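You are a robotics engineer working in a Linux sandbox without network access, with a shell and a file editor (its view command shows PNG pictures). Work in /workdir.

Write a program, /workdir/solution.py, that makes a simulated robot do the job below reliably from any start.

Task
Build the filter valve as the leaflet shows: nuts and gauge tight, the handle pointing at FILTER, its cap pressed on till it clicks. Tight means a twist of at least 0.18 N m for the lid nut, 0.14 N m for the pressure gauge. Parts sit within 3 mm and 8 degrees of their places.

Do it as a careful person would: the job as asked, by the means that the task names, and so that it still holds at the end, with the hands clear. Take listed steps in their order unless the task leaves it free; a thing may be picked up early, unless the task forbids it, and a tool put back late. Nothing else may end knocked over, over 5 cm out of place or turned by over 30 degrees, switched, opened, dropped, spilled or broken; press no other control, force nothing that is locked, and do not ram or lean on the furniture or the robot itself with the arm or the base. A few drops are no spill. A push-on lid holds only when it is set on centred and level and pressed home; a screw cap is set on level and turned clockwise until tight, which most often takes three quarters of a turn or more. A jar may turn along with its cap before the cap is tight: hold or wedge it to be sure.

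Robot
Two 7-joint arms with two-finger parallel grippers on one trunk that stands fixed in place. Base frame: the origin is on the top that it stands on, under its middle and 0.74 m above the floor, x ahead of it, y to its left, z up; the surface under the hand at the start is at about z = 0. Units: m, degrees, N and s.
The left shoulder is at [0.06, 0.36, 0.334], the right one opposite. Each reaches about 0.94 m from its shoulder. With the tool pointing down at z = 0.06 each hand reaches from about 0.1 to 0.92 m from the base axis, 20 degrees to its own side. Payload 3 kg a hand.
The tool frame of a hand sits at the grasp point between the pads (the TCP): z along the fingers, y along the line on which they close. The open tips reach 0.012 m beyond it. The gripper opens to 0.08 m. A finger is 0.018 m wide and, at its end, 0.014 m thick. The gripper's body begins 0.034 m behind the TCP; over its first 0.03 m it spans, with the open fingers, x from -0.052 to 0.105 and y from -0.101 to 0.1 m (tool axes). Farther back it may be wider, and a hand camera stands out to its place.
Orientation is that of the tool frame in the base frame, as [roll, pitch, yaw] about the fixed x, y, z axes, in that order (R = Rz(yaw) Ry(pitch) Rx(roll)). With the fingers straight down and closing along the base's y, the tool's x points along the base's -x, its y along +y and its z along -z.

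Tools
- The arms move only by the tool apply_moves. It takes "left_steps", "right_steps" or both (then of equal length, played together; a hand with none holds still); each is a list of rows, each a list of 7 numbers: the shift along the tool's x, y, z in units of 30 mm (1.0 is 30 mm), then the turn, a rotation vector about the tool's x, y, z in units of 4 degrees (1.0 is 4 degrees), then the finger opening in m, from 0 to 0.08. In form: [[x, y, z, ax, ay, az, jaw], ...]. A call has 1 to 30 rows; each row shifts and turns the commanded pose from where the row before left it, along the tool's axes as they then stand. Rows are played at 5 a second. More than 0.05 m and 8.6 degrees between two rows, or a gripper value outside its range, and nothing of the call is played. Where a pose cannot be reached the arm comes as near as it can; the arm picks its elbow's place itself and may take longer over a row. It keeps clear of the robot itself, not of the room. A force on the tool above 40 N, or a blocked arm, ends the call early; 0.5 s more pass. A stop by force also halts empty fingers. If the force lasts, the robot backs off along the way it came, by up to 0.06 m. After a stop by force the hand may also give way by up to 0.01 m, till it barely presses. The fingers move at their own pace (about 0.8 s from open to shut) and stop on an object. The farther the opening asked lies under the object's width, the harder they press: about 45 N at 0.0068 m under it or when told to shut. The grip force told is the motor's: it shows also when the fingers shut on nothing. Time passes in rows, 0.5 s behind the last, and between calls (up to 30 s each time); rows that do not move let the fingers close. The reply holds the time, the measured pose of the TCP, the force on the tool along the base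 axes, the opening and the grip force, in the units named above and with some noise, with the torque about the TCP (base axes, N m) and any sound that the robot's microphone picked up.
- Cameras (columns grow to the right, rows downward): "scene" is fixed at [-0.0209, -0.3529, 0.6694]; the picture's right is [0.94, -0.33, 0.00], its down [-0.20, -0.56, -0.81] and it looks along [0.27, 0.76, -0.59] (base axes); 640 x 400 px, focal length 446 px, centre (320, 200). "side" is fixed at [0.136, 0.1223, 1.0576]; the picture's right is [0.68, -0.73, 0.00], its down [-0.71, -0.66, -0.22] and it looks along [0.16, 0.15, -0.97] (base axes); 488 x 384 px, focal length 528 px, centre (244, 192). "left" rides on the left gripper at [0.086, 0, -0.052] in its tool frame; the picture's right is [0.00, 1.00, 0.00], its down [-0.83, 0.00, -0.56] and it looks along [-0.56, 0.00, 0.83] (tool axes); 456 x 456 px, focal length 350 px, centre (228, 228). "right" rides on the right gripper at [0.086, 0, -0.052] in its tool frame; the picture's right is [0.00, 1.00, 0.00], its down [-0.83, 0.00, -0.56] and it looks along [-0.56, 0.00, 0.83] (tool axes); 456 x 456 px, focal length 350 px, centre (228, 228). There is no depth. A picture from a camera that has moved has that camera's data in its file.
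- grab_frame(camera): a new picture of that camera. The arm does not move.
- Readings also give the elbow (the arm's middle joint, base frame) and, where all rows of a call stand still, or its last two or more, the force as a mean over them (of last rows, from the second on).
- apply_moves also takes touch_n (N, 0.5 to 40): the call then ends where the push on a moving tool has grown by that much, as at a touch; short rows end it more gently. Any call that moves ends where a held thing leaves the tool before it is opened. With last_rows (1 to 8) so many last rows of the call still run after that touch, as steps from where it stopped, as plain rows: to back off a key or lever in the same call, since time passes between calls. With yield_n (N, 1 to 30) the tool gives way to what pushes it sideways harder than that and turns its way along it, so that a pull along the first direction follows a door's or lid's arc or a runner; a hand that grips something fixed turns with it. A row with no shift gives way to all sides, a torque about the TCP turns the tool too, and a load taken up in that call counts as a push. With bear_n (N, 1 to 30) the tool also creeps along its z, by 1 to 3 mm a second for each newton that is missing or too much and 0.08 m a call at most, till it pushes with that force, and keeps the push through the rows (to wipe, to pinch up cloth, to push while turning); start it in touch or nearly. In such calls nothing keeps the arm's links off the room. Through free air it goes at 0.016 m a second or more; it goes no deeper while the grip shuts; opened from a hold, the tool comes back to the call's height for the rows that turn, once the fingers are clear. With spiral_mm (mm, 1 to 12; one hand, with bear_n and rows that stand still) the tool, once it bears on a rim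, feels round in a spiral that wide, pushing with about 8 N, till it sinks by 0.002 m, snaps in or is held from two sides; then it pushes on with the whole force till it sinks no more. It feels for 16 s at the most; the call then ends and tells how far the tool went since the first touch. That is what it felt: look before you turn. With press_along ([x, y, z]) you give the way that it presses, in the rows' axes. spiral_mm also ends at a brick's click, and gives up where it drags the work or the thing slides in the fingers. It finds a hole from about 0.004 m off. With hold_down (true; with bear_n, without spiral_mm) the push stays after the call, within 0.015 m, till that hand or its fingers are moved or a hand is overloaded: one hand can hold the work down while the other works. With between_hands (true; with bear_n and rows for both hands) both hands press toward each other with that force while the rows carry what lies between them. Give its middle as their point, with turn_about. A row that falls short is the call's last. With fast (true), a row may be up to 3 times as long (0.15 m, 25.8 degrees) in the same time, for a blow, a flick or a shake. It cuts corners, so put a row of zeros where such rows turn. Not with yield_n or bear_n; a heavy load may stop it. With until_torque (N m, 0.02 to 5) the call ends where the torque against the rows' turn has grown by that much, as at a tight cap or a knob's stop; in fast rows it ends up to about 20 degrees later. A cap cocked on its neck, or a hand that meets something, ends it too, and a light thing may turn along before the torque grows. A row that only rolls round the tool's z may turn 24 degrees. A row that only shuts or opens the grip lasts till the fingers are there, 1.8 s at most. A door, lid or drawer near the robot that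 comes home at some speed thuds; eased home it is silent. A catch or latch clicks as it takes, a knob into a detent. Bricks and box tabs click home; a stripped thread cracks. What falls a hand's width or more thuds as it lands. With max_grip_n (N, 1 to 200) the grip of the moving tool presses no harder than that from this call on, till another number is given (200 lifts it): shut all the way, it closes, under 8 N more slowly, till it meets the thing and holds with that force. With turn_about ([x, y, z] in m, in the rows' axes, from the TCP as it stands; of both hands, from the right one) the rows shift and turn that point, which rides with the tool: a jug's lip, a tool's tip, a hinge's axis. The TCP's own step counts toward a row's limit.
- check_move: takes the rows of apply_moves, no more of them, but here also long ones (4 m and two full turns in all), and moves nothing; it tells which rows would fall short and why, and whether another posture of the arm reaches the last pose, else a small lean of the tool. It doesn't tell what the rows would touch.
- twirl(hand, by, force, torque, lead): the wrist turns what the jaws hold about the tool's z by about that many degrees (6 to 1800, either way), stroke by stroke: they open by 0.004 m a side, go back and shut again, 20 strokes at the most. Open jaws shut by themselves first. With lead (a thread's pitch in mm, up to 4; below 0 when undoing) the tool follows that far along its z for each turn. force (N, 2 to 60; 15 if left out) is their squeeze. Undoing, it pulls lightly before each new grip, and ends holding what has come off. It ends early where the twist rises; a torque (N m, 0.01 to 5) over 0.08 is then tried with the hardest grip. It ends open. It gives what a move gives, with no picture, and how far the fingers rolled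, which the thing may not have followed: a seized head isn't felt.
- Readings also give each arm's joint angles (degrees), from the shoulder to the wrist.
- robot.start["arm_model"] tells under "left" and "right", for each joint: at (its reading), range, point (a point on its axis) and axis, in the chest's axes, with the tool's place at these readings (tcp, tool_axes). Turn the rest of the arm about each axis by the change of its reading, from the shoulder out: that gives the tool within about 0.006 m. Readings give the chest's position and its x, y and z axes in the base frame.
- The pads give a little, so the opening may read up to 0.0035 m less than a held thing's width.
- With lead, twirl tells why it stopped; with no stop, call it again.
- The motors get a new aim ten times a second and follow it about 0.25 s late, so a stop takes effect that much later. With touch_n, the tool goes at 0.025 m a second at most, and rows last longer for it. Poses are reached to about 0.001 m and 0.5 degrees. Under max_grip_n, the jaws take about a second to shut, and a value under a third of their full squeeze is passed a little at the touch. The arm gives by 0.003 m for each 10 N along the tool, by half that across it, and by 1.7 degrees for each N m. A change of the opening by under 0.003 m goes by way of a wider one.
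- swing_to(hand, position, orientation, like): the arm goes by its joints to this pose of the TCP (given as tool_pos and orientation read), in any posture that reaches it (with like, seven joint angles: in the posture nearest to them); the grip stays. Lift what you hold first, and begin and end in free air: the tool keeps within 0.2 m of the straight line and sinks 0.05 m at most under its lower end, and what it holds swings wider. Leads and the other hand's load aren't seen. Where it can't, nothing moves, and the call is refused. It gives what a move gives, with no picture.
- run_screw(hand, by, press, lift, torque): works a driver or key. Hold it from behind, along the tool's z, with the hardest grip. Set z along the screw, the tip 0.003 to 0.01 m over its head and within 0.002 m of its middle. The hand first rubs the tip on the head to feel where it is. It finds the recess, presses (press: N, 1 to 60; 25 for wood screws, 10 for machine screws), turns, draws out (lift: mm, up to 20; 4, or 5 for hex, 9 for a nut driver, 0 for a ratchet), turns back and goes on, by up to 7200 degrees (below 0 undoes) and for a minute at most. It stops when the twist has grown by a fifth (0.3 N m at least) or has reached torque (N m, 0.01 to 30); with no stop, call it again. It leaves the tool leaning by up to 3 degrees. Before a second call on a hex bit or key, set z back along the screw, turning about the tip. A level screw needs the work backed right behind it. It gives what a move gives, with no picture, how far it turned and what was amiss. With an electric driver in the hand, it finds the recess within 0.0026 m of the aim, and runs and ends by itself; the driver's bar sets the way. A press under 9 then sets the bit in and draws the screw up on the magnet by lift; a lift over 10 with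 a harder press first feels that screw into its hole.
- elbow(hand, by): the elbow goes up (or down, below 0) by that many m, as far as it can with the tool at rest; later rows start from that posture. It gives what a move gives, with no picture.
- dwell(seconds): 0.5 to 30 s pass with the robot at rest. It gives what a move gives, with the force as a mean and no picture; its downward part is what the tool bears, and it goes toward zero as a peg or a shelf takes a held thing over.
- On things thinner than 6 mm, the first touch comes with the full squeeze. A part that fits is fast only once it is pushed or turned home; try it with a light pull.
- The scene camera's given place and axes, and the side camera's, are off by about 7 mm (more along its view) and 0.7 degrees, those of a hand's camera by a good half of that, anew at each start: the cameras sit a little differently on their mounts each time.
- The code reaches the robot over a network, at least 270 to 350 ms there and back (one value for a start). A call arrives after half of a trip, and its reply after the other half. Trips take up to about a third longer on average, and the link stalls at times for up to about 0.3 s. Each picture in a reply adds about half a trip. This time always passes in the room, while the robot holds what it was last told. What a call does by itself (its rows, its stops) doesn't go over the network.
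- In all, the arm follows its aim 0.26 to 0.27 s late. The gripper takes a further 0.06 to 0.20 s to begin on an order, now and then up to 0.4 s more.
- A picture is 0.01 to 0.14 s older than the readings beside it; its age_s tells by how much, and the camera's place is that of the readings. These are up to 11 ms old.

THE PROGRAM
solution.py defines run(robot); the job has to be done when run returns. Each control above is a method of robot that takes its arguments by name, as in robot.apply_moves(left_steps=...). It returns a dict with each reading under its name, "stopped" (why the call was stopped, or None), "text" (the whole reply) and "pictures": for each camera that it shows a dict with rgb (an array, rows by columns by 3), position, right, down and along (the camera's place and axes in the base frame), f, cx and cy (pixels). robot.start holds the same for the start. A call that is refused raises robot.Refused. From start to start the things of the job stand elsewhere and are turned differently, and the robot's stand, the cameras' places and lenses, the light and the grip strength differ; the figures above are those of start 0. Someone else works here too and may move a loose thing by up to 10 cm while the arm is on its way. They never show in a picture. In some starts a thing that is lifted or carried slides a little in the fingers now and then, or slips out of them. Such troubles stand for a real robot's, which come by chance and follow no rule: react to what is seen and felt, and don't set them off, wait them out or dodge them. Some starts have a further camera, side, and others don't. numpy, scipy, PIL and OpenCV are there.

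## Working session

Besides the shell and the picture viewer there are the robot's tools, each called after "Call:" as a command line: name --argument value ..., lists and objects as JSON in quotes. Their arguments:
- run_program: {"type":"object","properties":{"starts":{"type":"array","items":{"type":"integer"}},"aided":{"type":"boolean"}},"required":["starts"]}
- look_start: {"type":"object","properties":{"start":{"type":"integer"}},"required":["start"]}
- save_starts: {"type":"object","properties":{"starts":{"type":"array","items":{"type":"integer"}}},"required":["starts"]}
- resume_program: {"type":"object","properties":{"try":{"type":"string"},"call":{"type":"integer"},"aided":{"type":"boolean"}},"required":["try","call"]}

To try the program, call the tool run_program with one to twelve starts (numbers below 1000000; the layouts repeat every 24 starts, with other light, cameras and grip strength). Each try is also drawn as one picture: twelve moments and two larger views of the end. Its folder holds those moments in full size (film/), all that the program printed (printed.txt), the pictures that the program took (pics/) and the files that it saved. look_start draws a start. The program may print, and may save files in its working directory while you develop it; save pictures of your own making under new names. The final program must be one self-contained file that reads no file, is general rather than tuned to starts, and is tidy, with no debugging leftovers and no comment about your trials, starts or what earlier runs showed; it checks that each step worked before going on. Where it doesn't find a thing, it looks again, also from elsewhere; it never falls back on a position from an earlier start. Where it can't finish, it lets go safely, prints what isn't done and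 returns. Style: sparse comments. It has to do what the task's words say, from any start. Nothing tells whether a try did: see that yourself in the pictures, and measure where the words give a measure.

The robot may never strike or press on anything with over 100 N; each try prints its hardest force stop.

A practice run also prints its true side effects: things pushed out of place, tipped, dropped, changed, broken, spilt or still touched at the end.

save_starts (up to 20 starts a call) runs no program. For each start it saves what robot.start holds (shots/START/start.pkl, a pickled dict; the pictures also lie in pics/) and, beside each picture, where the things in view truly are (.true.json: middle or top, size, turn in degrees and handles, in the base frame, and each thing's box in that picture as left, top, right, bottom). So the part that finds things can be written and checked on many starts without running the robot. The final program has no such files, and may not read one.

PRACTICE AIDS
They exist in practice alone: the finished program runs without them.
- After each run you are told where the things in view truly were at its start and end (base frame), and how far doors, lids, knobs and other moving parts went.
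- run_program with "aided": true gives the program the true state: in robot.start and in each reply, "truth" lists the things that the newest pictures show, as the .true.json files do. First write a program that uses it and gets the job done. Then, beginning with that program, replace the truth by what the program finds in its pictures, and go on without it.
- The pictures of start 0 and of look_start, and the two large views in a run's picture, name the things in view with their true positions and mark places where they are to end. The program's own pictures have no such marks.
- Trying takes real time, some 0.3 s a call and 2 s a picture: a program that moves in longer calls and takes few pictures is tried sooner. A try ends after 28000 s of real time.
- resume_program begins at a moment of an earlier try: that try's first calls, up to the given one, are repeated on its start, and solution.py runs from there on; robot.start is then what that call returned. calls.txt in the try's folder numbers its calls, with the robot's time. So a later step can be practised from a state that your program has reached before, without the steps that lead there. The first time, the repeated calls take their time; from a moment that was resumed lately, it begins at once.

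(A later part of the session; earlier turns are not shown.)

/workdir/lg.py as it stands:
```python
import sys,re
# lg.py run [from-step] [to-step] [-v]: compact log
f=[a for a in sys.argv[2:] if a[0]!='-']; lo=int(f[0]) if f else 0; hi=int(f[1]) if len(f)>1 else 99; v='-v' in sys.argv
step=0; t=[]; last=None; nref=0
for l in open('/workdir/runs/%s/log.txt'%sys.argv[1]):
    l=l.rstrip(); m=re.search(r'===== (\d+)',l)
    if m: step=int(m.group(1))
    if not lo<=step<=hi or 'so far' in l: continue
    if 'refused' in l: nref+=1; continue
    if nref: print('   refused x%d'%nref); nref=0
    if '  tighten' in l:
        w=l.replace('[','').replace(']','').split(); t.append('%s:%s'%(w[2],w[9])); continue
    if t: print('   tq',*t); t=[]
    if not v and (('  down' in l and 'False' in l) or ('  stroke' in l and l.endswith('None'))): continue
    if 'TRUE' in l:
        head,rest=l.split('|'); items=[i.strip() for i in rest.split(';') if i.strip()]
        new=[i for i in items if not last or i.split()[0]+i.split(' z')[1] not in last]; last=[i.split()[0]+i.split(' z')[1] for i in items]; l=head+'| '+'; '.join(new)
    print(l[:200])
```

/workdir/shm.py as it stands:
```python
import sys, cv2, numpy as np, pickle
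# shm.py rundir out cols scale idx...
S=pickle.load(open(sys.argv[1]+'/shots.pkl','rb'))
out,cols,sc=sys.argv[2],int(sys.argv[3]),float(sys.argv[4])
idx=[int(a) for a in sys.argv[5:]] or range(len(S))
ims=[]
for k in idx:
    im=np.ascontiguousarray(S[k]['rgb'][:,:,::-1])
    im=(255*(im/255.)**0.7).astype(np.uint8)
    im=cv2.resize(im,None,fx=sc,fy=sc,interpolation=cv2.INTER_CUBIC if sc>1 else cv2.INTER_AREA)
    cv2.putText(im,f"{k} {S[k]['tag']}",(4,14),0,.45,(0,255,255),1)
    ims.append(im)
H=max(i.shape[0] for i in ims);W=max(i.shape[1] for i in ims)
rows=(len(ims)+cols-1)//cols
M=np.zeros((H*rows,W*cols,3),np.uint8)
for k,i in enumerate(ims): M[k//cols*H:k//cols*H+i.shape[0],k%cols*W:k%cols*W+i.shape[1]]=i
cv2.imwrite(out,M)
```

View /workdir/runs/030_start63/film.png

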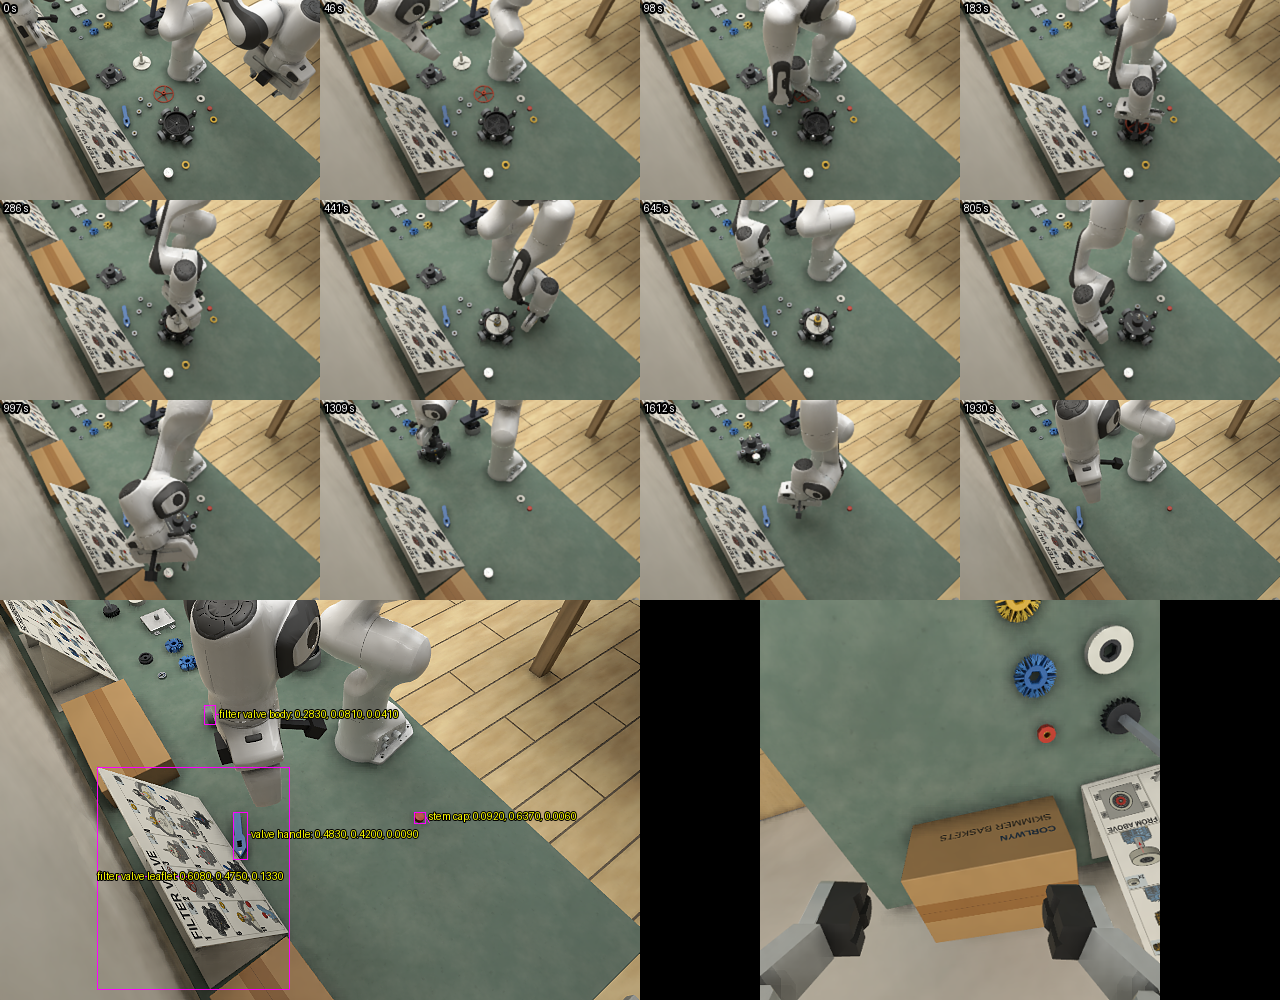

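```bash
cd /workdir; python lg.py 030_start63 2 2 -v | cut -c1-220; python lg.py 030_start63 7 7 -v | cut -c1-220
```

```text
#48/11 ===== 2 gasket 80.0
#54/12 located gasket [0.225 0.432 0] 61.9 0.929 moved [-1.0 -0.0523] 0.0557
#57/12 gripped gasket False 21.6 [32.4] [0.7 0.8 0.1] tilt 10.0
#70/12 put down gasket [207.8 816.4 0.104] 1
#76/13 located gasket [0.208 0.816 0] -99.5 0.935 moved [0.466 -0.563] 0.36
#79/13 gripped gasket True 21.2 [32.0] [-0.1 -0.6 0.3] tilt 0
#80/14 hold gasket [-0.192 -1.41e-15 17.5] seen 0.0237 [0 0 -0] 0.451
#86/15 slid gasket -0.0839 [-0 -0 0.2] 0.49 0.451
#86/15 body [-0.18 -0.612] 0.0128 0.708
#87/15   down 79.0 79.5 [0.4 0.7] [-0.5 0.4 -0.2] False
#88/15   down 71.0 71.8 [0.5 0.7] [0.1 -0.1 0.4] False
#89/15   down 69.0 69.4 [0.1 0.7] [0.6 -0.4 -0.4] False
#90/15   down 63.0 62.9 [-1.0 0.6] [-0.1 -0.3 0.1] False
#91/15   down 46.5 62.3 [-0.6 0.4] [0.1 0 0.1] True
#92/16 slid gasket -0.36 [0 0 -0.2] 0.454 0.451
#93/16   bore {'bear_n': 8, 'yield_n': 2} 0 62.3 62.0 [0.227 -0.0868] [0 -0.1 -0.2] [2.6 -1.2 4.2]
#93/16 TROUBLE stack gasket the gasket did not go into its place
#100/17 slid gasket -0.212 [0 -0 0.6] 0.499 0.451
#100/17 body [-0.458 0.803] 0.000913 0.729
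#101/17   down 79.0 80.3 [-0.5 0.1] [0.2 0.3 -0.5] False
#102/17   down 71.0 71.7 [-1.1 -1.2] [-1.0 0.5 0] False
#103/17   down 69.0 69.0 [-0.7 0.1] [0.2 0.2 -0.5] False
#104/17   down 63.0 62.6 [-1.0 -0.1] [0.4 -0.1 -0.4] False
#105/17   down 46.5 62.2 [-0.8 -0.2] [-0.5 -0.1 0.2] True
#106/18 slid gasket -0.318 [-0 -0 -0] 0.47 0.451
#107/18   bore {'bear_n': 8, 'yield_n': 2} 0 62.2 54.4 [-0.1 0.1] [0 -0 0] [0.4 0.6 -0.4]
#108/18   down 46.5 47.2 [0 1.0] [0.7 -2.6 1.1] False
#109/18   down 39.0 44.0 [0.2 0.9] [-0.3 0.4 -0.7] True
#113/19 body [0.214 1.6] -0.087 0.765
#113/19 seen gasket at 43.8 for 44.0 -0.0971 0.643
#113/19 TRUE body [290.5 623.8] -91.0 | gasket [-0 0] z44-61 y71 t0
#266/39 ===== 7 lid 469.5
#271/40 located lid [0.391 0.171 0] -84.5 0.703 moved [-0.884 -0.6] -0.0376
#274/40 gripped lid True 50.8 [31.8] [-0.4 -0.1 0.7] tilt 0
#275/41 hold lid [0.0662 -6e-15 53.8] seen 0.0366 [0 -0 0.5] 0.435
#285/42 slid lid 0.0616 [0 -0 0.1] 0.463 0.435
#285/42 body [-0.177 -0.609] -0.0786 0.7
#286/42   down 117.0 116.9 [-0.4 -0.1] [0.2 -0.1 -0.9] False
#287/42   down 109.0 109.3 [-0.8 0.4] [0.5 0.2 -2.0] False
#288/42   down 107.0 106.9 [-0.8 0.4] [-1.0 0.2 -1.6] False
#289/42   down 101.0 100.3 [0.5 0.1] [0.1 0.4 -1.8] False
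#290/42   down 79.0 77.5 [-0.1 0.6] [1.0 0.1 -1.2] False
#291/42   down 73.0 71.7 [-0 0.6] [-1.1 0.8 -0.8] False
#292/42   down 62.5 61.7 [0.4 0.9] [0.1 -0.5 -1.2] False
#293/42   down 55.0 61.5 [0.4 0.9] [-0.2 0 -0.6] True
#294/43 slid lid -0.213 [-0 0 -0] 0.353 0.435
#295/43   bore {'bear_n': 8, 'yield_n': 2} 0 61.5 61.5 [-0.103 -0.327] [0.1 -0.2 0.2] [-0.5 0.3 7.7]
#296/43   bore {'bear_n': 3} 3.0 61.5 61.6 [0.103 -0.0762] [0 0 2.6] [-0.9 -0.8 3.3]
#297/43   bore {'bear_n': 3} -3.0 61.6 61.6 [-0.328 -0.48] [-0.2 0 -2.4] [-1.1 0.2 0.7]
#298/43   bore {'bear_n': 3} 7.0 61.6 61.7 [-0.254 0.0689] [0.1 0.3 6.4] [0 -0.2 3.0]
#299/43   bore {'bear_n': 3} -7.0 61.7 61.7 [-0.0947 0.105] [-0.3 -0.1 -6.3] [0.1 -0.1 0]
#300/43   bore {'bear_n': 3} 14.0 61.7 61.7 [0.146 -0.209] [0.2 -0.1 13.6] [-0.3 -0.7 0.5]
#301/43   bore {'bear_n': 3} -14.0 61.7 61.6 [-0.0695 0.598] [0.3 -0.1 -13.7] [-0.9 0.3 0]
#302/43   bore {'bear_n': 3} 0 61.6 61.6 [0.58 -0.236] [-0.3 0.2 -0.6] [0.5 0.8 3.0]
#302/43 TROUBLE stack lid the lid did not go into its place
#312/44 slid lid 0.0846 [0 -0 -1.8] 0.46 0.435
#312/44 body [-0.234 0.385] 0.164 0.791
#313/44   down 117.0 115.5 [1.0 -0.1] [-0.5 -0.7 -1.0] False
#314/44   down 109.0 108.2 [-0.1 -0.6] [-0.3 -0.5 -1.4] False
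#315/44   down 101.0 100.3 [-0.1 -0.5] [0.5 -0.8 -2.0] False
#316/44   down 79.0 77.1 [0 -0.3] [-0.8 0.4 -1.7] False
#317/44   down 73.0 72.1 [-0.3 -0.3] [0.6 -0.1 -1.2] False
#318/44   down 62.5 61.6 [-0.4 -0.5] [0.1 1.7 -1.4] False
#319/44   down 55.0 61.6 [-0.4 -0.5] [0.2 0 0.3] True
#320/45 slid lid 0.0883 [-0 -0 -0.2] 0.399 0.435
#321/45   bore {'bear_n': 8, 'yield_n': 2} 0 61.6 61.6 [0.213 0.259] [0.2 -0.2 -0.2] [-0.6 -1.8 6.2]
#322/45   bore {'bear_n': 3} 3.0 61.6 61.6 [0.178 -0.0559] [-0.1 0 2.7] [0.2 0.4 -0.6]
#323/45   bore {'bear_n': 3} -3.0 61.6 61.6 [-0.399 -0.0773] [-0.1 0.1 -2.0] [0 0.1 0.7]
#324/45   bore {'bear_n': 3} 7.0 61.6 61.6 [0.208 -0.233] [-0 -0 6.1] [-0.4 0.3 3.4]
#325/45   bore {'bear_n': 3} -7.0 61.6 61.6 [-0.484 0.182] [0.1 -0.1 -6.3] [1.4 -0.4 3.8]
#326/45   bore {'bear_n': 3} 14.0 61.6 61.6 [0.7 0.107] [-0.1 0.1 13.5] [0.7 0.1 3.6]
#327/45   bore {'bear_n': 3} -14.0 61.6 61.6 [-0.519 0.376] [0.2 0.1 -13.2] [-0.8 -1.1 5.7]
#328/45   bore {'bear_n': 3} 0 61.6 61.6 [0.189 -0.849] [-0.1 0 -1.0] [-0.4 0.7 0.2]
#328/45 TROUBLE stack lid the lid did not go into its place
#340/45 put down lid [376.9 216.8 0.3] 1
#346/46 located lid [0.378 0.216 0] -0.395 0.689 moved [0.697 -0.547] -0.469
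#349/46 gripped lid True 51.0 [32.4] [-1.4 -0.4 0.7] tilt 0
#350/47 hold lid [-1.4 5.99e-15 55.1] seen -0.406 [0 0 0.4] 0.523
#360/48 slid lid -0.0149 [0 -0 -0.2] 0.479 0.523
#360/48 body [-1.2 -0.625] -1.2 0.764
#361/48   down 117.0 117.0 [0.6 -0.6] [-0.2 0.5 -2.2] False
#362/48   down 109.0 108.7 [-1.2 0.6] [0.4 0.1 -0.9] False
#363/48   down 101.0 100.3 [0.1 0.7] [-0.5 -0.5 -2.2] False
#364/48   down 79.0 79.8 [-0.5 0.7] [-0.1 -0.4 -1.3] False
#365/48   down 73.0 73.5 [0.1 1.4] [-1.1 -1.6 -0.3] False
#366/48   down 62.5 73.7 [-0.2 1.7] [-0.1 -0.4 -1.7] True
#367/49 slid lid -0.298 [0 -0 0.1] 0.393 0.523
#368/49   bore {'bear_n': 8, 'yield_n': 2} 0 73.7 63.3 [0.383 -0.692] [-0.3 -0.2 0.1] [0 -0.3 -1.3]
#369/49   down 55.0 60.3 [-0.8 -0] [0.5 0.3 0.6] True
#373/50 body [-0.525 0.0492] 0.268 0.599
#373/50 seen lid at 60.0 for 60.0 0.00214 0.613
#373/50 TRUE body [290.5 624.7] -92.0 | gasket [-0 -1.0] z44-61 y71 t0; rotor [-0 -1.0] z49-150 y-180 t0; seat [-0 -2.0] z100-108 y57 t0; seat [-1.0 -2.0] z73-81 y117 t0; spring [2.0 -0] z81-100 y-129
```

```bash
cd /workdir; python lg.py 030_start57 3 6 | cut -c1-200 | grep -v "  down"; python lg.py 030_start57 14 14 | cut -c1-200
```

```text
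#83/15 ===== 3 rotor 163.0
#89/16 located rotor [0.228 -0.111 0] 15.5 0.598 moved [-0.286 -0.565] 0.0672
#92/16 gripped rotor True 9.8 [25.3] [0.4 -0.5 -0.6] tilt 0
#93/17 hold rotor [-0.766 -0.148 88.6] seen 0.487 [0 0 -0.2] 0.548
#94/17 TROUBLE stack rotor the arm was stopped on its way
#108/21 inspected rotor [0.229 -0.112 0.0503] 3 edges 0.734
#112/22 located rotor [0.228 -0.112 0] -165.8 0.538 moved [-0.29 0.0421] -1.3
#115/22 gripped rotor True 9.8 [25.0] [-0.6 0.1 0.4] tilt 0
#116/23 hold rotor [0.841 -0.148 88.0] seen 0.48 [-0 -0 -0.6] 0.527
#124/24 slid rotor -0.132 [0 -0 0.2] 0.557 0.527
#124/24 body [-0.167 -0.0393] -0.122 0.768
#134/25 body [0.409 -0.204] 0.0624 0.742
#134/25 seen rotor at 50.3 for 49.0 -0.66 0.492
#134/25 TRUE body [380.5 271.0] -90.0 | gasket [-0 -1.0] z44-61 y72 t0; rotor [-0 -1.0] z49-150 y-180 t0
#134/25 ===== 4 lower seat 249.4
#140/26 located seat [0.153 0.274 0] 0 0.805 moved [0.684 0.952] 0
#143/26 gripped seat False 32.2 [24.8] [0.6 -0.6 -0.4] tilt 50.0
#150/26 put down seat [208.2 -96.5 -0.0187] 1
#157/27 located seat [0.325 -0.002 0] 0 0.818 moved [-1.2 -0.352] 0
#160/27 gripped seat True 33.8 [24.5] [-0.4 -0.6 0.7] tilt 0
#161/28 hold seat [-0.54 0.00785 13.5] seen 0.179 [-0 -0 -0] 0.618
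#169/29 slid seat -0.0658 [0 -0 -0] 0.633 0.618
#169/29 body [0.0483 0.142] -0.0215 0.696
#177/30 body [-0.418 0.173] -0.0348 0.717
#177/30 seen seat at 73.1 for 73.0 0 0.692
#177/30 TRUE body [380.5 271.0] -90.0 | seat [0 1.0] z73-81 y20 t0
#177/30 ===== 5 spring 327.9
#184/31 located spring [0.215 0.165 0] -116.9 0.686 moved [-0.939 0.258] 92.7
#187/31 gripped spring True 29.2 [25.0] [-0.8 0 0.4] tilt 0
#188/32 hold spring [-0.501 -1.22e-15 13.8] seen -0.154 [0 0 90.0] 0.483
#191/32 TROUBLE stack spring the arm was stopped on its way
#213/36 inspected spring [0.271 0.127 0.0096] 3 edges 0.592
#220/37 located spring [0.269 0.128 0] -171.9 0.721 moved [-0.932 -0.00243] -57.8
#223/37 gripped spring True 29.0 [25.1] [0.5 0.6 -0.3] tilt 0
#224/38 hold spring [0.301 -0.0175 14.5] seen 0.0277 [-0 0 0.4] 0.426
#235/39 slid spring 0.257 [-0 0 -15.1] 0.452 0.426
#235/39 body [0.263 -0.288] 0.000895 0.812
#243/40 body [0.0677 0.0888] -0.0103 0.79
#243/40 seen spring at 78.7 for 81.0 60.0 0.657
#243/40 TRUE body [380.5 271.0] -90.0 | spring [0 1.0] z81-100 y70 t180
#243/40 ===== 6 upper seat 439.6
#247/41 located seat [0.21 -0.0963 0] 79.9 0.803 moved [1.6 0.154] 0
#250/41 gripped seat True 33.3 [24.6] [-0.3 0.7 -0.1] tilt 0
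#251/42 hold seat [-1.1 0.00785 12.2] seen 0.00178 [0 0 -0] 0.637
#254/42 TROUBLE stack upper seat a part slipped out of the fingers
#268/46 inspected seat [0.333 0.0551 0.004] 3 edges 0.888
#272/47 located seat [0.333 0.0553 0] 0 0.833 moved [-0.365 -0.0453] 0
#275/47 gripped seat True 32.8 [25.1] [0.4 -0.6 0.6] tilt 0
#276/48 hold seat [0.179 -5.51e-16 13.6] seen 0.0648 [0 0 0] 0.623
#283/49 slid seat -0.241 [-0 0 0] 0.648 0.623
#283/49 body [0.00139 -0.115] 0.021 0.733
#288/50 slid seat -0.0535 [0 0 0] 0.57 0.623
#289/50   bore {'bear_n': 8, 'yield_n': 2} 0 120.9 109.7 [0.114 0.169] [-0.1 -0.1 -0.3] [0.4 0 0.1]
#290/51 slid seat -0.0778 [0 -0 0] 0.516 0.623
#291/51   bore {'bear_n': 8, 'yield_n': 2} 0 109.7 101.7 [-0.847 0.0057] [-0.1 -0.3 0] [-3.1 1.9 8.2]
#295/52 body [0.328 0.446] -0.0458 0.733
#295/52 seen seat at 100.2 for 100.0 0 0.412
#295/52 TRUE body [380.5 271.0] -90.0 | seat [-0 -1.0] z100-108 y-76 t0
#539/76 ===== 14 tightening nut 2 1061.8
#555/77 body [-0.504 -0.119] -0.554 0.544
#558/77 gripped the body 50.9 goal [0.44 0.232 0.008] 135.0
#562/77 put down body [438.5 232.4 0.1] 1.0
#566/78 body [1.2 0.369] -0.263 0.573
#572/79 located nut [0.281 -0.0245 0] 159.8 0.695 moved [0.0674 -0.0711] 0
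#575/79 gripped nut True 24.2 [24.8] [1.1 -0.8 0.3] tilt 0
#576/80 hold nut [0.23 -0.0157 15.4] seen 0.0362 [0 -0 0] 0.561
#577/80 TROUBLE tighten nut 2 the arm was stopped on its way
#592/84 inspected nut [0.282 -0.0234 0.008] 3 edges 0.767
#596/85 located nut [0.282 -0.0233 0] 0 0.676 moved [-0.0698 0.281] 0
#599/85 gripped nut True 25.1 [24.7] [0 -0.2 0] tilt 0
#600/86 hold nut [-0.4 0.0157 14.8] seen 0.0288 [-0 0 -0] 0.493
#601/86 TROUBLE tighten nut 2 no way for the arm to get there
#607/86 put down nut [280.7 -23.6 -0.201] 1
#614/87 body [-0.658 -0.297] 0.0359 0.523
#617/87 gripped the body 50.3 goal [0.392 0.248 0.008] 134.6
#621/87 put down body [391.5 248.6 1.2] 1
#625/88 body [0.318 -0.677] 0.364 0.528
#629/89 body [-0.16 -0.204] -0.0234 0.517
#632/89 gripped the body 50.2 goal [0.36 0.104 0.008] 150.0
#635/89 put down body [359.2 104.0 0.1] 1.0
#639/90 body [0.394 -0.547] 0.12 0.534
#646/91 located nut [0.28 -0.0238 0] -39.7 0.698 moved [-0.743 -0.195] 0
#649/91 gripped nut True 24.8 [25.0] [0.4 0.3 -0.1] tilt 0
#650/92 hold nut [2.1 0.0157 15.4] seen -0.137 [-0 0 -0] 0.621
#658/93 slid nut 0.0678 [0 -0 0] 0.608 0.621
#658/93 body [-0.296 -0.137] -0.0018 0.668
#662/93   down 73.8 78.9 [-0.1 -0.9] [0.5 0.2 0.4] True
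#664/93   turned 30 0.1 [0.2 -2.0 -0.3] [-0.02 -0.03 0] 24.2 None
#666/93   turned 30 0.1 [0.8 0.5 -2.4] [0 -0.02 -0.01] 25.3 None
#668/93   turned 30 0.1 [-1.9 1.5 0.2] [-0.06 0.07 0.01] 24.5 None
#670/93   turned 30 0.1 [0.8 0.1 -2.4] [0.01 -0.06 0.02] 25.0 None
#675/94 body [-0.455 1.9] -1.3 0.655
#675/94 seen nut at 75.0 for 75.0 0 0.772
#685/94 steadied 48.6 [-0.3 -0.5 -0.7] [-17.0 52.0 56.9 140.5 -137.4 31.0 94.3]
#689/95 body [-0.109 -0.296] 0.194 0.581
#692/95   turned 30 0.1 [0.7 -2.9 -0.1] [0.03 0.01 -0.06] 24.7 None
#694/95   turned 30 0.1 [-0.3 -0.1 0.1] [-0.12 0.11 0.05] 24.1 stopped in row 6 (left hand): the torque grew by the amount asked; the commanded pose is now the measured one
#699/95 wrung [0.16 0.31 0.41]
#703/96 body [0.00245 0.239] -0.474 0.64
#703/96 seen nut at 73.9 for 74.0 0 0.75
#703/96 TRUE body [359.1 104.9] 149.0 | gasket [1.0 -1.0] z44-61 y71 t0; rotor [0 -0] z49-150 y179 t0; seat [0 -0] z73-81 y18 t0; seat [0 -0] z100-108 y-77 t0; spring [1.0 0] z81-100 y68 t180; lid [1.
```

```bash
cd /workdir; cat sp.py; head -c 900 runs/030_start63/spy.txt; echo; python sp.py 030_start63 272 276 | cut -c1-200; cat dev/devjob.py; cat dev/kfake.py
```

```text
import sys,re,ast
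run,lo,hi=sys.argv[1],int(sys.argv[2]),int(sys.argv[3]); hand=sys.argv[4] if len(sys.argv)>4 else 'left'; n=0
for l in open('/workdir/runs/%s/spy.txt'%run):
    m=re.match(r'(\d+) (\w+) ([\d.]+)s (\{.*?\}) (\{.*\})',l)
    if not m:
        if lo<=n<=hi and l.startswith('REF'):
            k=ast.literal_eval(l[l.index('{'):]); print('   REF',k['hand'],[round(x,3) for x in k['position']],[round(x) for x in k['like']])
        continue
    n=int(m.group(1))
    if lo<=n<=hi:
        a=ast.literal_eval(m.group(4)); r=ast.literal_eval(m.group(5))
        print(n,m.group(2)[:5],*['%s=%s'%(k[:5],v) for k,v in a.items()],'|',r.get('clock',''),r.get('left_tool_pos',''),r.get('left_orientation',''),r.get('left_ft_force',''),r.get('left_finger_gap',''),[round(x) for x in r.get('left_joint angles',[])],(r['stopped'] or '')[:90],*[k+str(v) for k,v in r.items() if k.startswith(('heard','the ','row'))])
1 apply_moves 0.5s {'left_steps': 1} {'stopped': None, 'clock': 1.2, 'left_tool_pos': [0.0687, 0.7796, 0.3657], 'left_orientation': [180.0, 0.0, -180.0], 'left_ft_force': [0.1, -0.3, -1.2], 'left_mean force': [0.11, 0.15, -0.08], 'left_moment': [-0.02, 0.01, -0.03], 'left_finger_gap': 0.0801, 'left_gripper_force': 0.0, 'left_joint angles': [-87.8, -23.8, -0.9, 138.2, -0.4, 65.6, -88.5]}
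2 apply_moves 0.7s {'right_steps': 4} {'stopped': None, 'clock': 3.0, 'left_tool_pos': [0.0687, 0.7795, 0.3657], 'left_orientation': [180.0, 0.0, -180.0], 'left_ft_force': [0.2, 1.4, -0.7], 'left_moment': [0.02, 0.03, 0.02], 'left_finger_gap': 0.0801, 'left_gripper_force': 0.0, 'left_joint angles': [-87.8, -23.8, -0.9, 138.2, -0.4, 65.6, -88.5], "right joints allow a turn about the tool's z of": [70.0, -250.0]}
3 swing_to 1.0s {'hand': 'right'} {'stopped': None, 'clock': 5.6, 'left_tool_pos': [0.0689, 0.7
272 apply left_=5 | 479.0 [0.3912, 0.1714, 0.0851] [180.0, 0.0, -180.0] [0.8, -0.3, 1.1] 0.061 [2, 6, 25, 159, -10, 16, 36] 
273 apply left_=12 touch=5 | 482.3 [0.3915, 0.1706, 0.0538] [180.0, 0.0, -180.0] [-0.3, 0.5, 0.8] 0.061 [10, 13, 15, 158, -19, 11, 43] 
274 apply left_=2 max_g=200 | 484.2 [0.3914, 0.1707, 0.0539] [179.9, 0.0, -180.0] [-0.4, -0.1, 0.7] 0.0508 [10, 13, 15, 158, -19, 11, 43] 
275 grab_ camer=left |      [] 
276 apply left_=10 | 487.6 [0.3913, 0.1705, 0.1146] [179.9, 0.0, -180.0] [0.3, -0.3, -1.8] 0.0508 [5, -1, 25, 160, 0, 21, 29] 
import sys, time, pickle, numpy as np
import sol
from sol import *
LOG=open('log.txt','w',buffering=1); T0=time.time(); SHOTS=[]; CTX={}
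def fmt(v):
    if isinstance(v,np.ndarray): return '['+' '.join(fmt(float(x)) for x in v.ravel())+']'
    if isinstance(v,(float,np.floating)): return '%.4f'%v if abs(v)<1 and CTX.get('fine') else '%.3g'%v if abs(v)<1 else '%.1f'%v
    if isinstance(v,str): return v[:110]
    return str(v)
def note(*a):
    r=CTX.get('robot'); print('#%d/%d'%(r.n,len(SHOTS)-1) if r else '',*map(fmt,a),file=LOG)
sol.note=note
class Spy:
    def __init__(s,robot): s.r=robot; s.n=0; s.truth=robot.start.get('truth'); s.start=robot.start; s.Refused=robot.Refused; CTX['robot']=s; s.calls=open('spy.txt','w',buffering=1); s.gap=.08
    def __getattr__(s,name):
        def f(**k):
            t=time.time()
            try: r=getattr(s.r,name)(**k)
            except s.r.Refused as e: print('REFUSED',name,e,k if name=='swing_to' else '',file=s.calls); note('refused',name,str(e)); raise
            s.n+=1
            if r.get('truth'): s.truth=r['truth']
            s.gap=r.get('left_finger_gap',s.gap)
            if name=='grab_frame':
                p=dict(r['pictures'][k['camera']]); p.update(tag=str(s.n)+' '+sys._getframe(2).f_code.co_name,held=getattr(CTX['job'].held,'kind',None),truth=r.get('truth'),gap=s.gap,mount=CTX['job'].arm.mount.copy() if 'job' in CTX else None); SHOTS.append(p)
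            extra={a:b for a,b in r.items() if not a.startswith(('right_','chest','left joints')) and a not in('text','truth','pictures','left_elbow','taken')}
            print(s.n,name,'%.1fs'%(time.time()-t),{a:(len(b) if a.endswith('steps') else b) for a,b in k.items() if a not in('position','orientation','like')},extra,file=s.calls)
            for a,b in extra.items():
                if not a.startswith(('left_','clock','stopped','every row','right joints','hardest')): note('   >>',a,b)
            return r
        return f
def save(): pickle.dump(SHOTS,open('shots.pkl','wb')); note('real time',time.time()-T0)
KIND={'filter valve body':'body','spider gasket':'gasket','valve rotor':'rotor','spring seat':'seat','valve spring':'spring','valve lid':'lid','thrust collar':'collar','valve handle':'handle','lid nut':'nut','stem cap':'cap','pressure gauge':'gauge'}
OFF={'body':9.5,'lid':-3.5,'handle':-27.75}
def true_parts(truth):
    out=[]
    for t in truth:
        if t['name'] in KIND:
            k=KIND[t['name']]; p=Part(k,t['centre'],t['yaw']); p.p=p.at(0,OFF.get(k,0)); p.t=t; out.append(p)
    return out
def show_truth(*kinds):
    job=CTX['job']; T=true_parts(CTX['robot'].truth); b=[p for p in T if p.kind=='body']
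    b=b[0] if b else job.body
    note('TRUE body',b.p[:2]*1000,b.yaw,'|',*[f"{p.kind} {fmt((b.R.T@(p.p-b.p)*1000)[:2].round())} z{p.t['foot_top_z'][0]*1000:.0f}-{p.t['foot_top_z'][1]*1000:.0f} y{wrap(p.yaw-b.yaw):.0f} t{p.t['tilt']};" for p in T if p.kind in kinds and np.linalg.norm(p.p-b.p)<.12])
import os,glob
def checkpoint(name,J):
    r=CTX['robot']; J.arm.robot=J.helper.robot=None
    pickle.dump((J,r.n,r.truth,0),open(f'ck_{name}.pkl','wb')); J.arm.robot=J.helper.robot=r; None
def restore(run,name,robot):
    J,n,truth,sol_=pickle.load(open(f'/workdir/runs/{run}/ck_{name}.pkl','rb'))
    r=Spy(robot); r.n=n; r.truth=robot.start.get('truth') or truth; J.arm.robot=J.helper.robot=r; CTX['job']=J; return J,r
def truth_line():
    """true places of what is on the body"""
    show_truth(*[k for k in COUNTS if k!='body'])
def run_steps(J,r,first=0,last=99):
    import traceback
    try:
        for k,(label,step,*names) in enumerate(J.steps()):
            if k<first or k>last: continue
            note('=====',k,label,J.arm.state['clock'])
            J.attempt(step,*names)
            if r.truth and k: truth_line()
            checkpoint(str(k),J)
        note('DONE',J.arm.state['clock'])
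    except Trouble as e: note('GAVE UP',str(e))
    except Exception: print(traceback.format_exc(),file=LOG)
    finally:
        try: J.withdraw()
        finally: save()
def start(robot):
    r=Spy(robot); J=Job(r); CTX['job']=J; return J,r
from fake import *
import sys
def make(n,verbose=False):
    r=Fake(n); J=Job(r); A=J.arm; A.state.update(r.st('right',PARK)); J.room.parts=true_parts(layout(n)); H=true_heights(J.room,n); J.room.set_heights(H); J.room.find_wall()
    J.body=b=[p for p in J.room.parts if p.kind=='body'][0]; J.middle=b.p; out=[]
    def play(stops,arm,**k):
        q=arm.q[None]
        for p,R,j in stops: q,ok=arm.kin.follow(q,p,R,1)
        arm.state.update(r.st(arm.hand,q[0])); arm.aim,arm.jaw=stops[-1][:2],stops[-1][2]
        f=sys._getframe(2)
        if not arm.jaw and not arm.was:
            while f.f_code.co_name not in('pick','move_body','steady','start_thread','tighten'): f=f.f_back
            arm.shut=(f.f_locals['grasp'].width if 'grasp' in f.f_locals else f.f_locals.get('width',24.6))/1000
        arm.state[arm.hand+"_finger_gap"]=arm.jaw or arm.shut; arm.was=not arm.jaw
    for a in(A,J.helper): a.shut=0; a.was=False; a.play=lambda s,a=a,**k:play(s,a); a.shot=lambda:None
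    J.measure_body=J.check_hold=lambda *a:None; J.seen_on_body=lambda s,k,at,*a:(at[2],0,.9); sol.settle=lambda *a:.9
    J.confirm=lambda name,*a,**k:(J.fitted[name][1][2],0)
    def lh(s): J.looks=(0,.9)
    J.learn_hold=lh
    J.wring=J.turn_till=lambda *a,**k:True
    def lower(spot,R,gates,final,press):
        A.line(J.tool_for(b.at(*spot,final),R),R,ease=False); A.heard=True; return bool(press)
    J.lower=lower
    sw=r.swing_to; stat=[]
    def swing_to(hand,position,orientation,like):
        if J.held:
            q=np.linspace(A.q,like,6); p,R=A.kin.tool(q); stat.append((np.degrees(np.arccos((R@A.upward)[:,2].clip(-1,1))).max(),p[:,2].max()))
        return sw(hand,position,orientation,like)
    r.swing_to=swing_to
    def note(*a):
        if a[0]=='gripped the body': out.append('MOVE%s %d'%(a[3][:2].round(2),a[4]))
        if a[0]=='gripped' and not a[2]: out.append('%s-tilt%d'%(a[1],round(a[-1])))
        if a[0]=='TROUBLE': out.append('!%s:'%a[-2]+a[-1][:28])
    sol.note=note
    return r,J,out,stat
if __name__=='__main__':
  sol.TRIES=4
  for n in map(int,sys.argv[1:]):
    r,J,out,stat=make(n); t0=time.time()
    for label,step,*names in J.steps()[1:]:
        stat.clear(); k=len(out)
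        try: J.attempt(step,*names)
        except Trouble as e:
            out.append('FAILED '+label); break
        if stat and (max(s[0] for s in stat)>25 or max(s[1] for s in stat)>.3 or len(stat)>9): out.append('%s:%d/%d°/%d;'%(label.split()[-1][:3],len(stat),max(s[0] for s in stat),100*max(s[1] for s in stat)))
    print(n,J.middle[:2].round(2),*out,'swings',r.swings,'%.0fs'%(time.time()-t0),flush=True)
```

```bash
cd /workdir; grep "TRUE" runs/030_start63/log.txt | sed -n 4,7p | cut -c1-330; python lg.py 030_start63 6 6 -v | cut -c1-200; grep -h "down 55.0" runs/02[6-9]*/log.txt runs/030*/log.txt | cut -c1-120; python shm.py runs/030_start63 /tmp/a.png 3 1 42 43 44 45 49 50
```

```text
#196/30 TRUE body [291.5 624.8] -91.0 | gasket [-0 -1.0] z44-61 y71 t0; rotor [-0 -1.0] z49-150 y-180 t0; seat [-0 -1.0] z73-81 y117 t0;
#241/35 TRUE body [291.5 624.8] -91.0 | gasket [-0 -1.0] z44-61 y71 t0; rotor [-0 -1.0] z49-150 y-180 t0; seat [-0 -1.0] z73-81 y117 t0; spring [2.0 1.0] z81-100 y-128 t0;
#266/39 TRUE body [291.5 623.8] -91.0 | gasket [-1.0 -1.0] z44-61 y71 t0; rotor [-1.0 -1.0] z49-150 y-180 t0; seat [-1.0 -1.0] z100-108 y56 t0; seat [-1.0 -1.0] z73-81 y117 t0; spring [1.0 2.0] z81-100 y-128 t0;
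#373/50 TRUE body [290.5 624.7] -92.0 | gasket [-0 -1.0] z44-61 y71 t0; rotor [-0 -1.0] z49-150 y-180 t0; seat [-0 -2.0] z100-108 y57 t0; seat [-1.0 -2.0] z73-81 y117 t0; spring [2.0 -0] z81-100 y-129 t0; lid [-0 -1.0] z60-116 y0 t0;
#241/35 ===== 6 upper seat 428.2
#247/36 located seat [0.118 0.694 0] 0 0.864 moved [0.289 1.0] 0
#250/36 gripped seat True 33.0 [32.0] [0.3 0 0.6] tilt 0
#251/37 hold seat [-0.246 5.5e-16 13.8] seen -0.413 [0 0 -0] 0.71
#258/38 slid seat 0.0529 [0 -0 0] 0.739 0.71
#258/38 body [-0.316 0.241] 0.0576 0.652
#259/38   down 157.5 156.2 [-0.4 0.2] [-0.2 1.1 -0.1] False
#260/38   down 149.5 149.2 [-0.1 0.2] [-1.0 0.1 -0.9] False
#261/38   down 141.5 141.4 [-0.6 -0.5] [0 0.2 0.6] False
#262/38   down 108.0 107.7 [-0.9 0.6] [-0.3 -0.3 0.2] False
#266/39 body [0.169 -0.137] 0.00681 0.618
#266/39 seen seat at 100.9 for 100.0 0 0.671
#266/39 TRUE body [291.5 623.8] -91.0 | gasket [-1.0 -1.0] z44-61 y71 t0; rotor [-1.0 -1.0] z49-150 y-180 t0; seat [-1.0 -1.0] z100-108 y56 t0; seat [-1.0 -1.0] z73-81 y117 t0; spring [1.0 2.0] z81-10
#272/38   down 55.0 59.8 [0.1 -0.6] [0.6 -0.4 -0.3] True
#341/41   down 55.0 60.7 [0.2 0.5] [0 0.2 1.8] True
#242/39   down 55.0 59.9 [1.0 -0.3] [-0.5 -0.9 0.3] True
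#324/56   down 55.0 60.6 [-0.2 0.2] [-0.1 0.6 0.3] True
#293/42   down 55.0 61.5 [0.4 0.9] [-0.2 0 -0.6] True
#319/44   down 55.0 61.6 [-0.4 -0.5] [0.2 0 0.3] True
#369/49   down 55.0 60.3 [-0.8 -0] [0.5 0.3 0.6] True
#324/40   down 55.0 61.1 [0 0.2] [-1.1 0.6 -0.2] True
```

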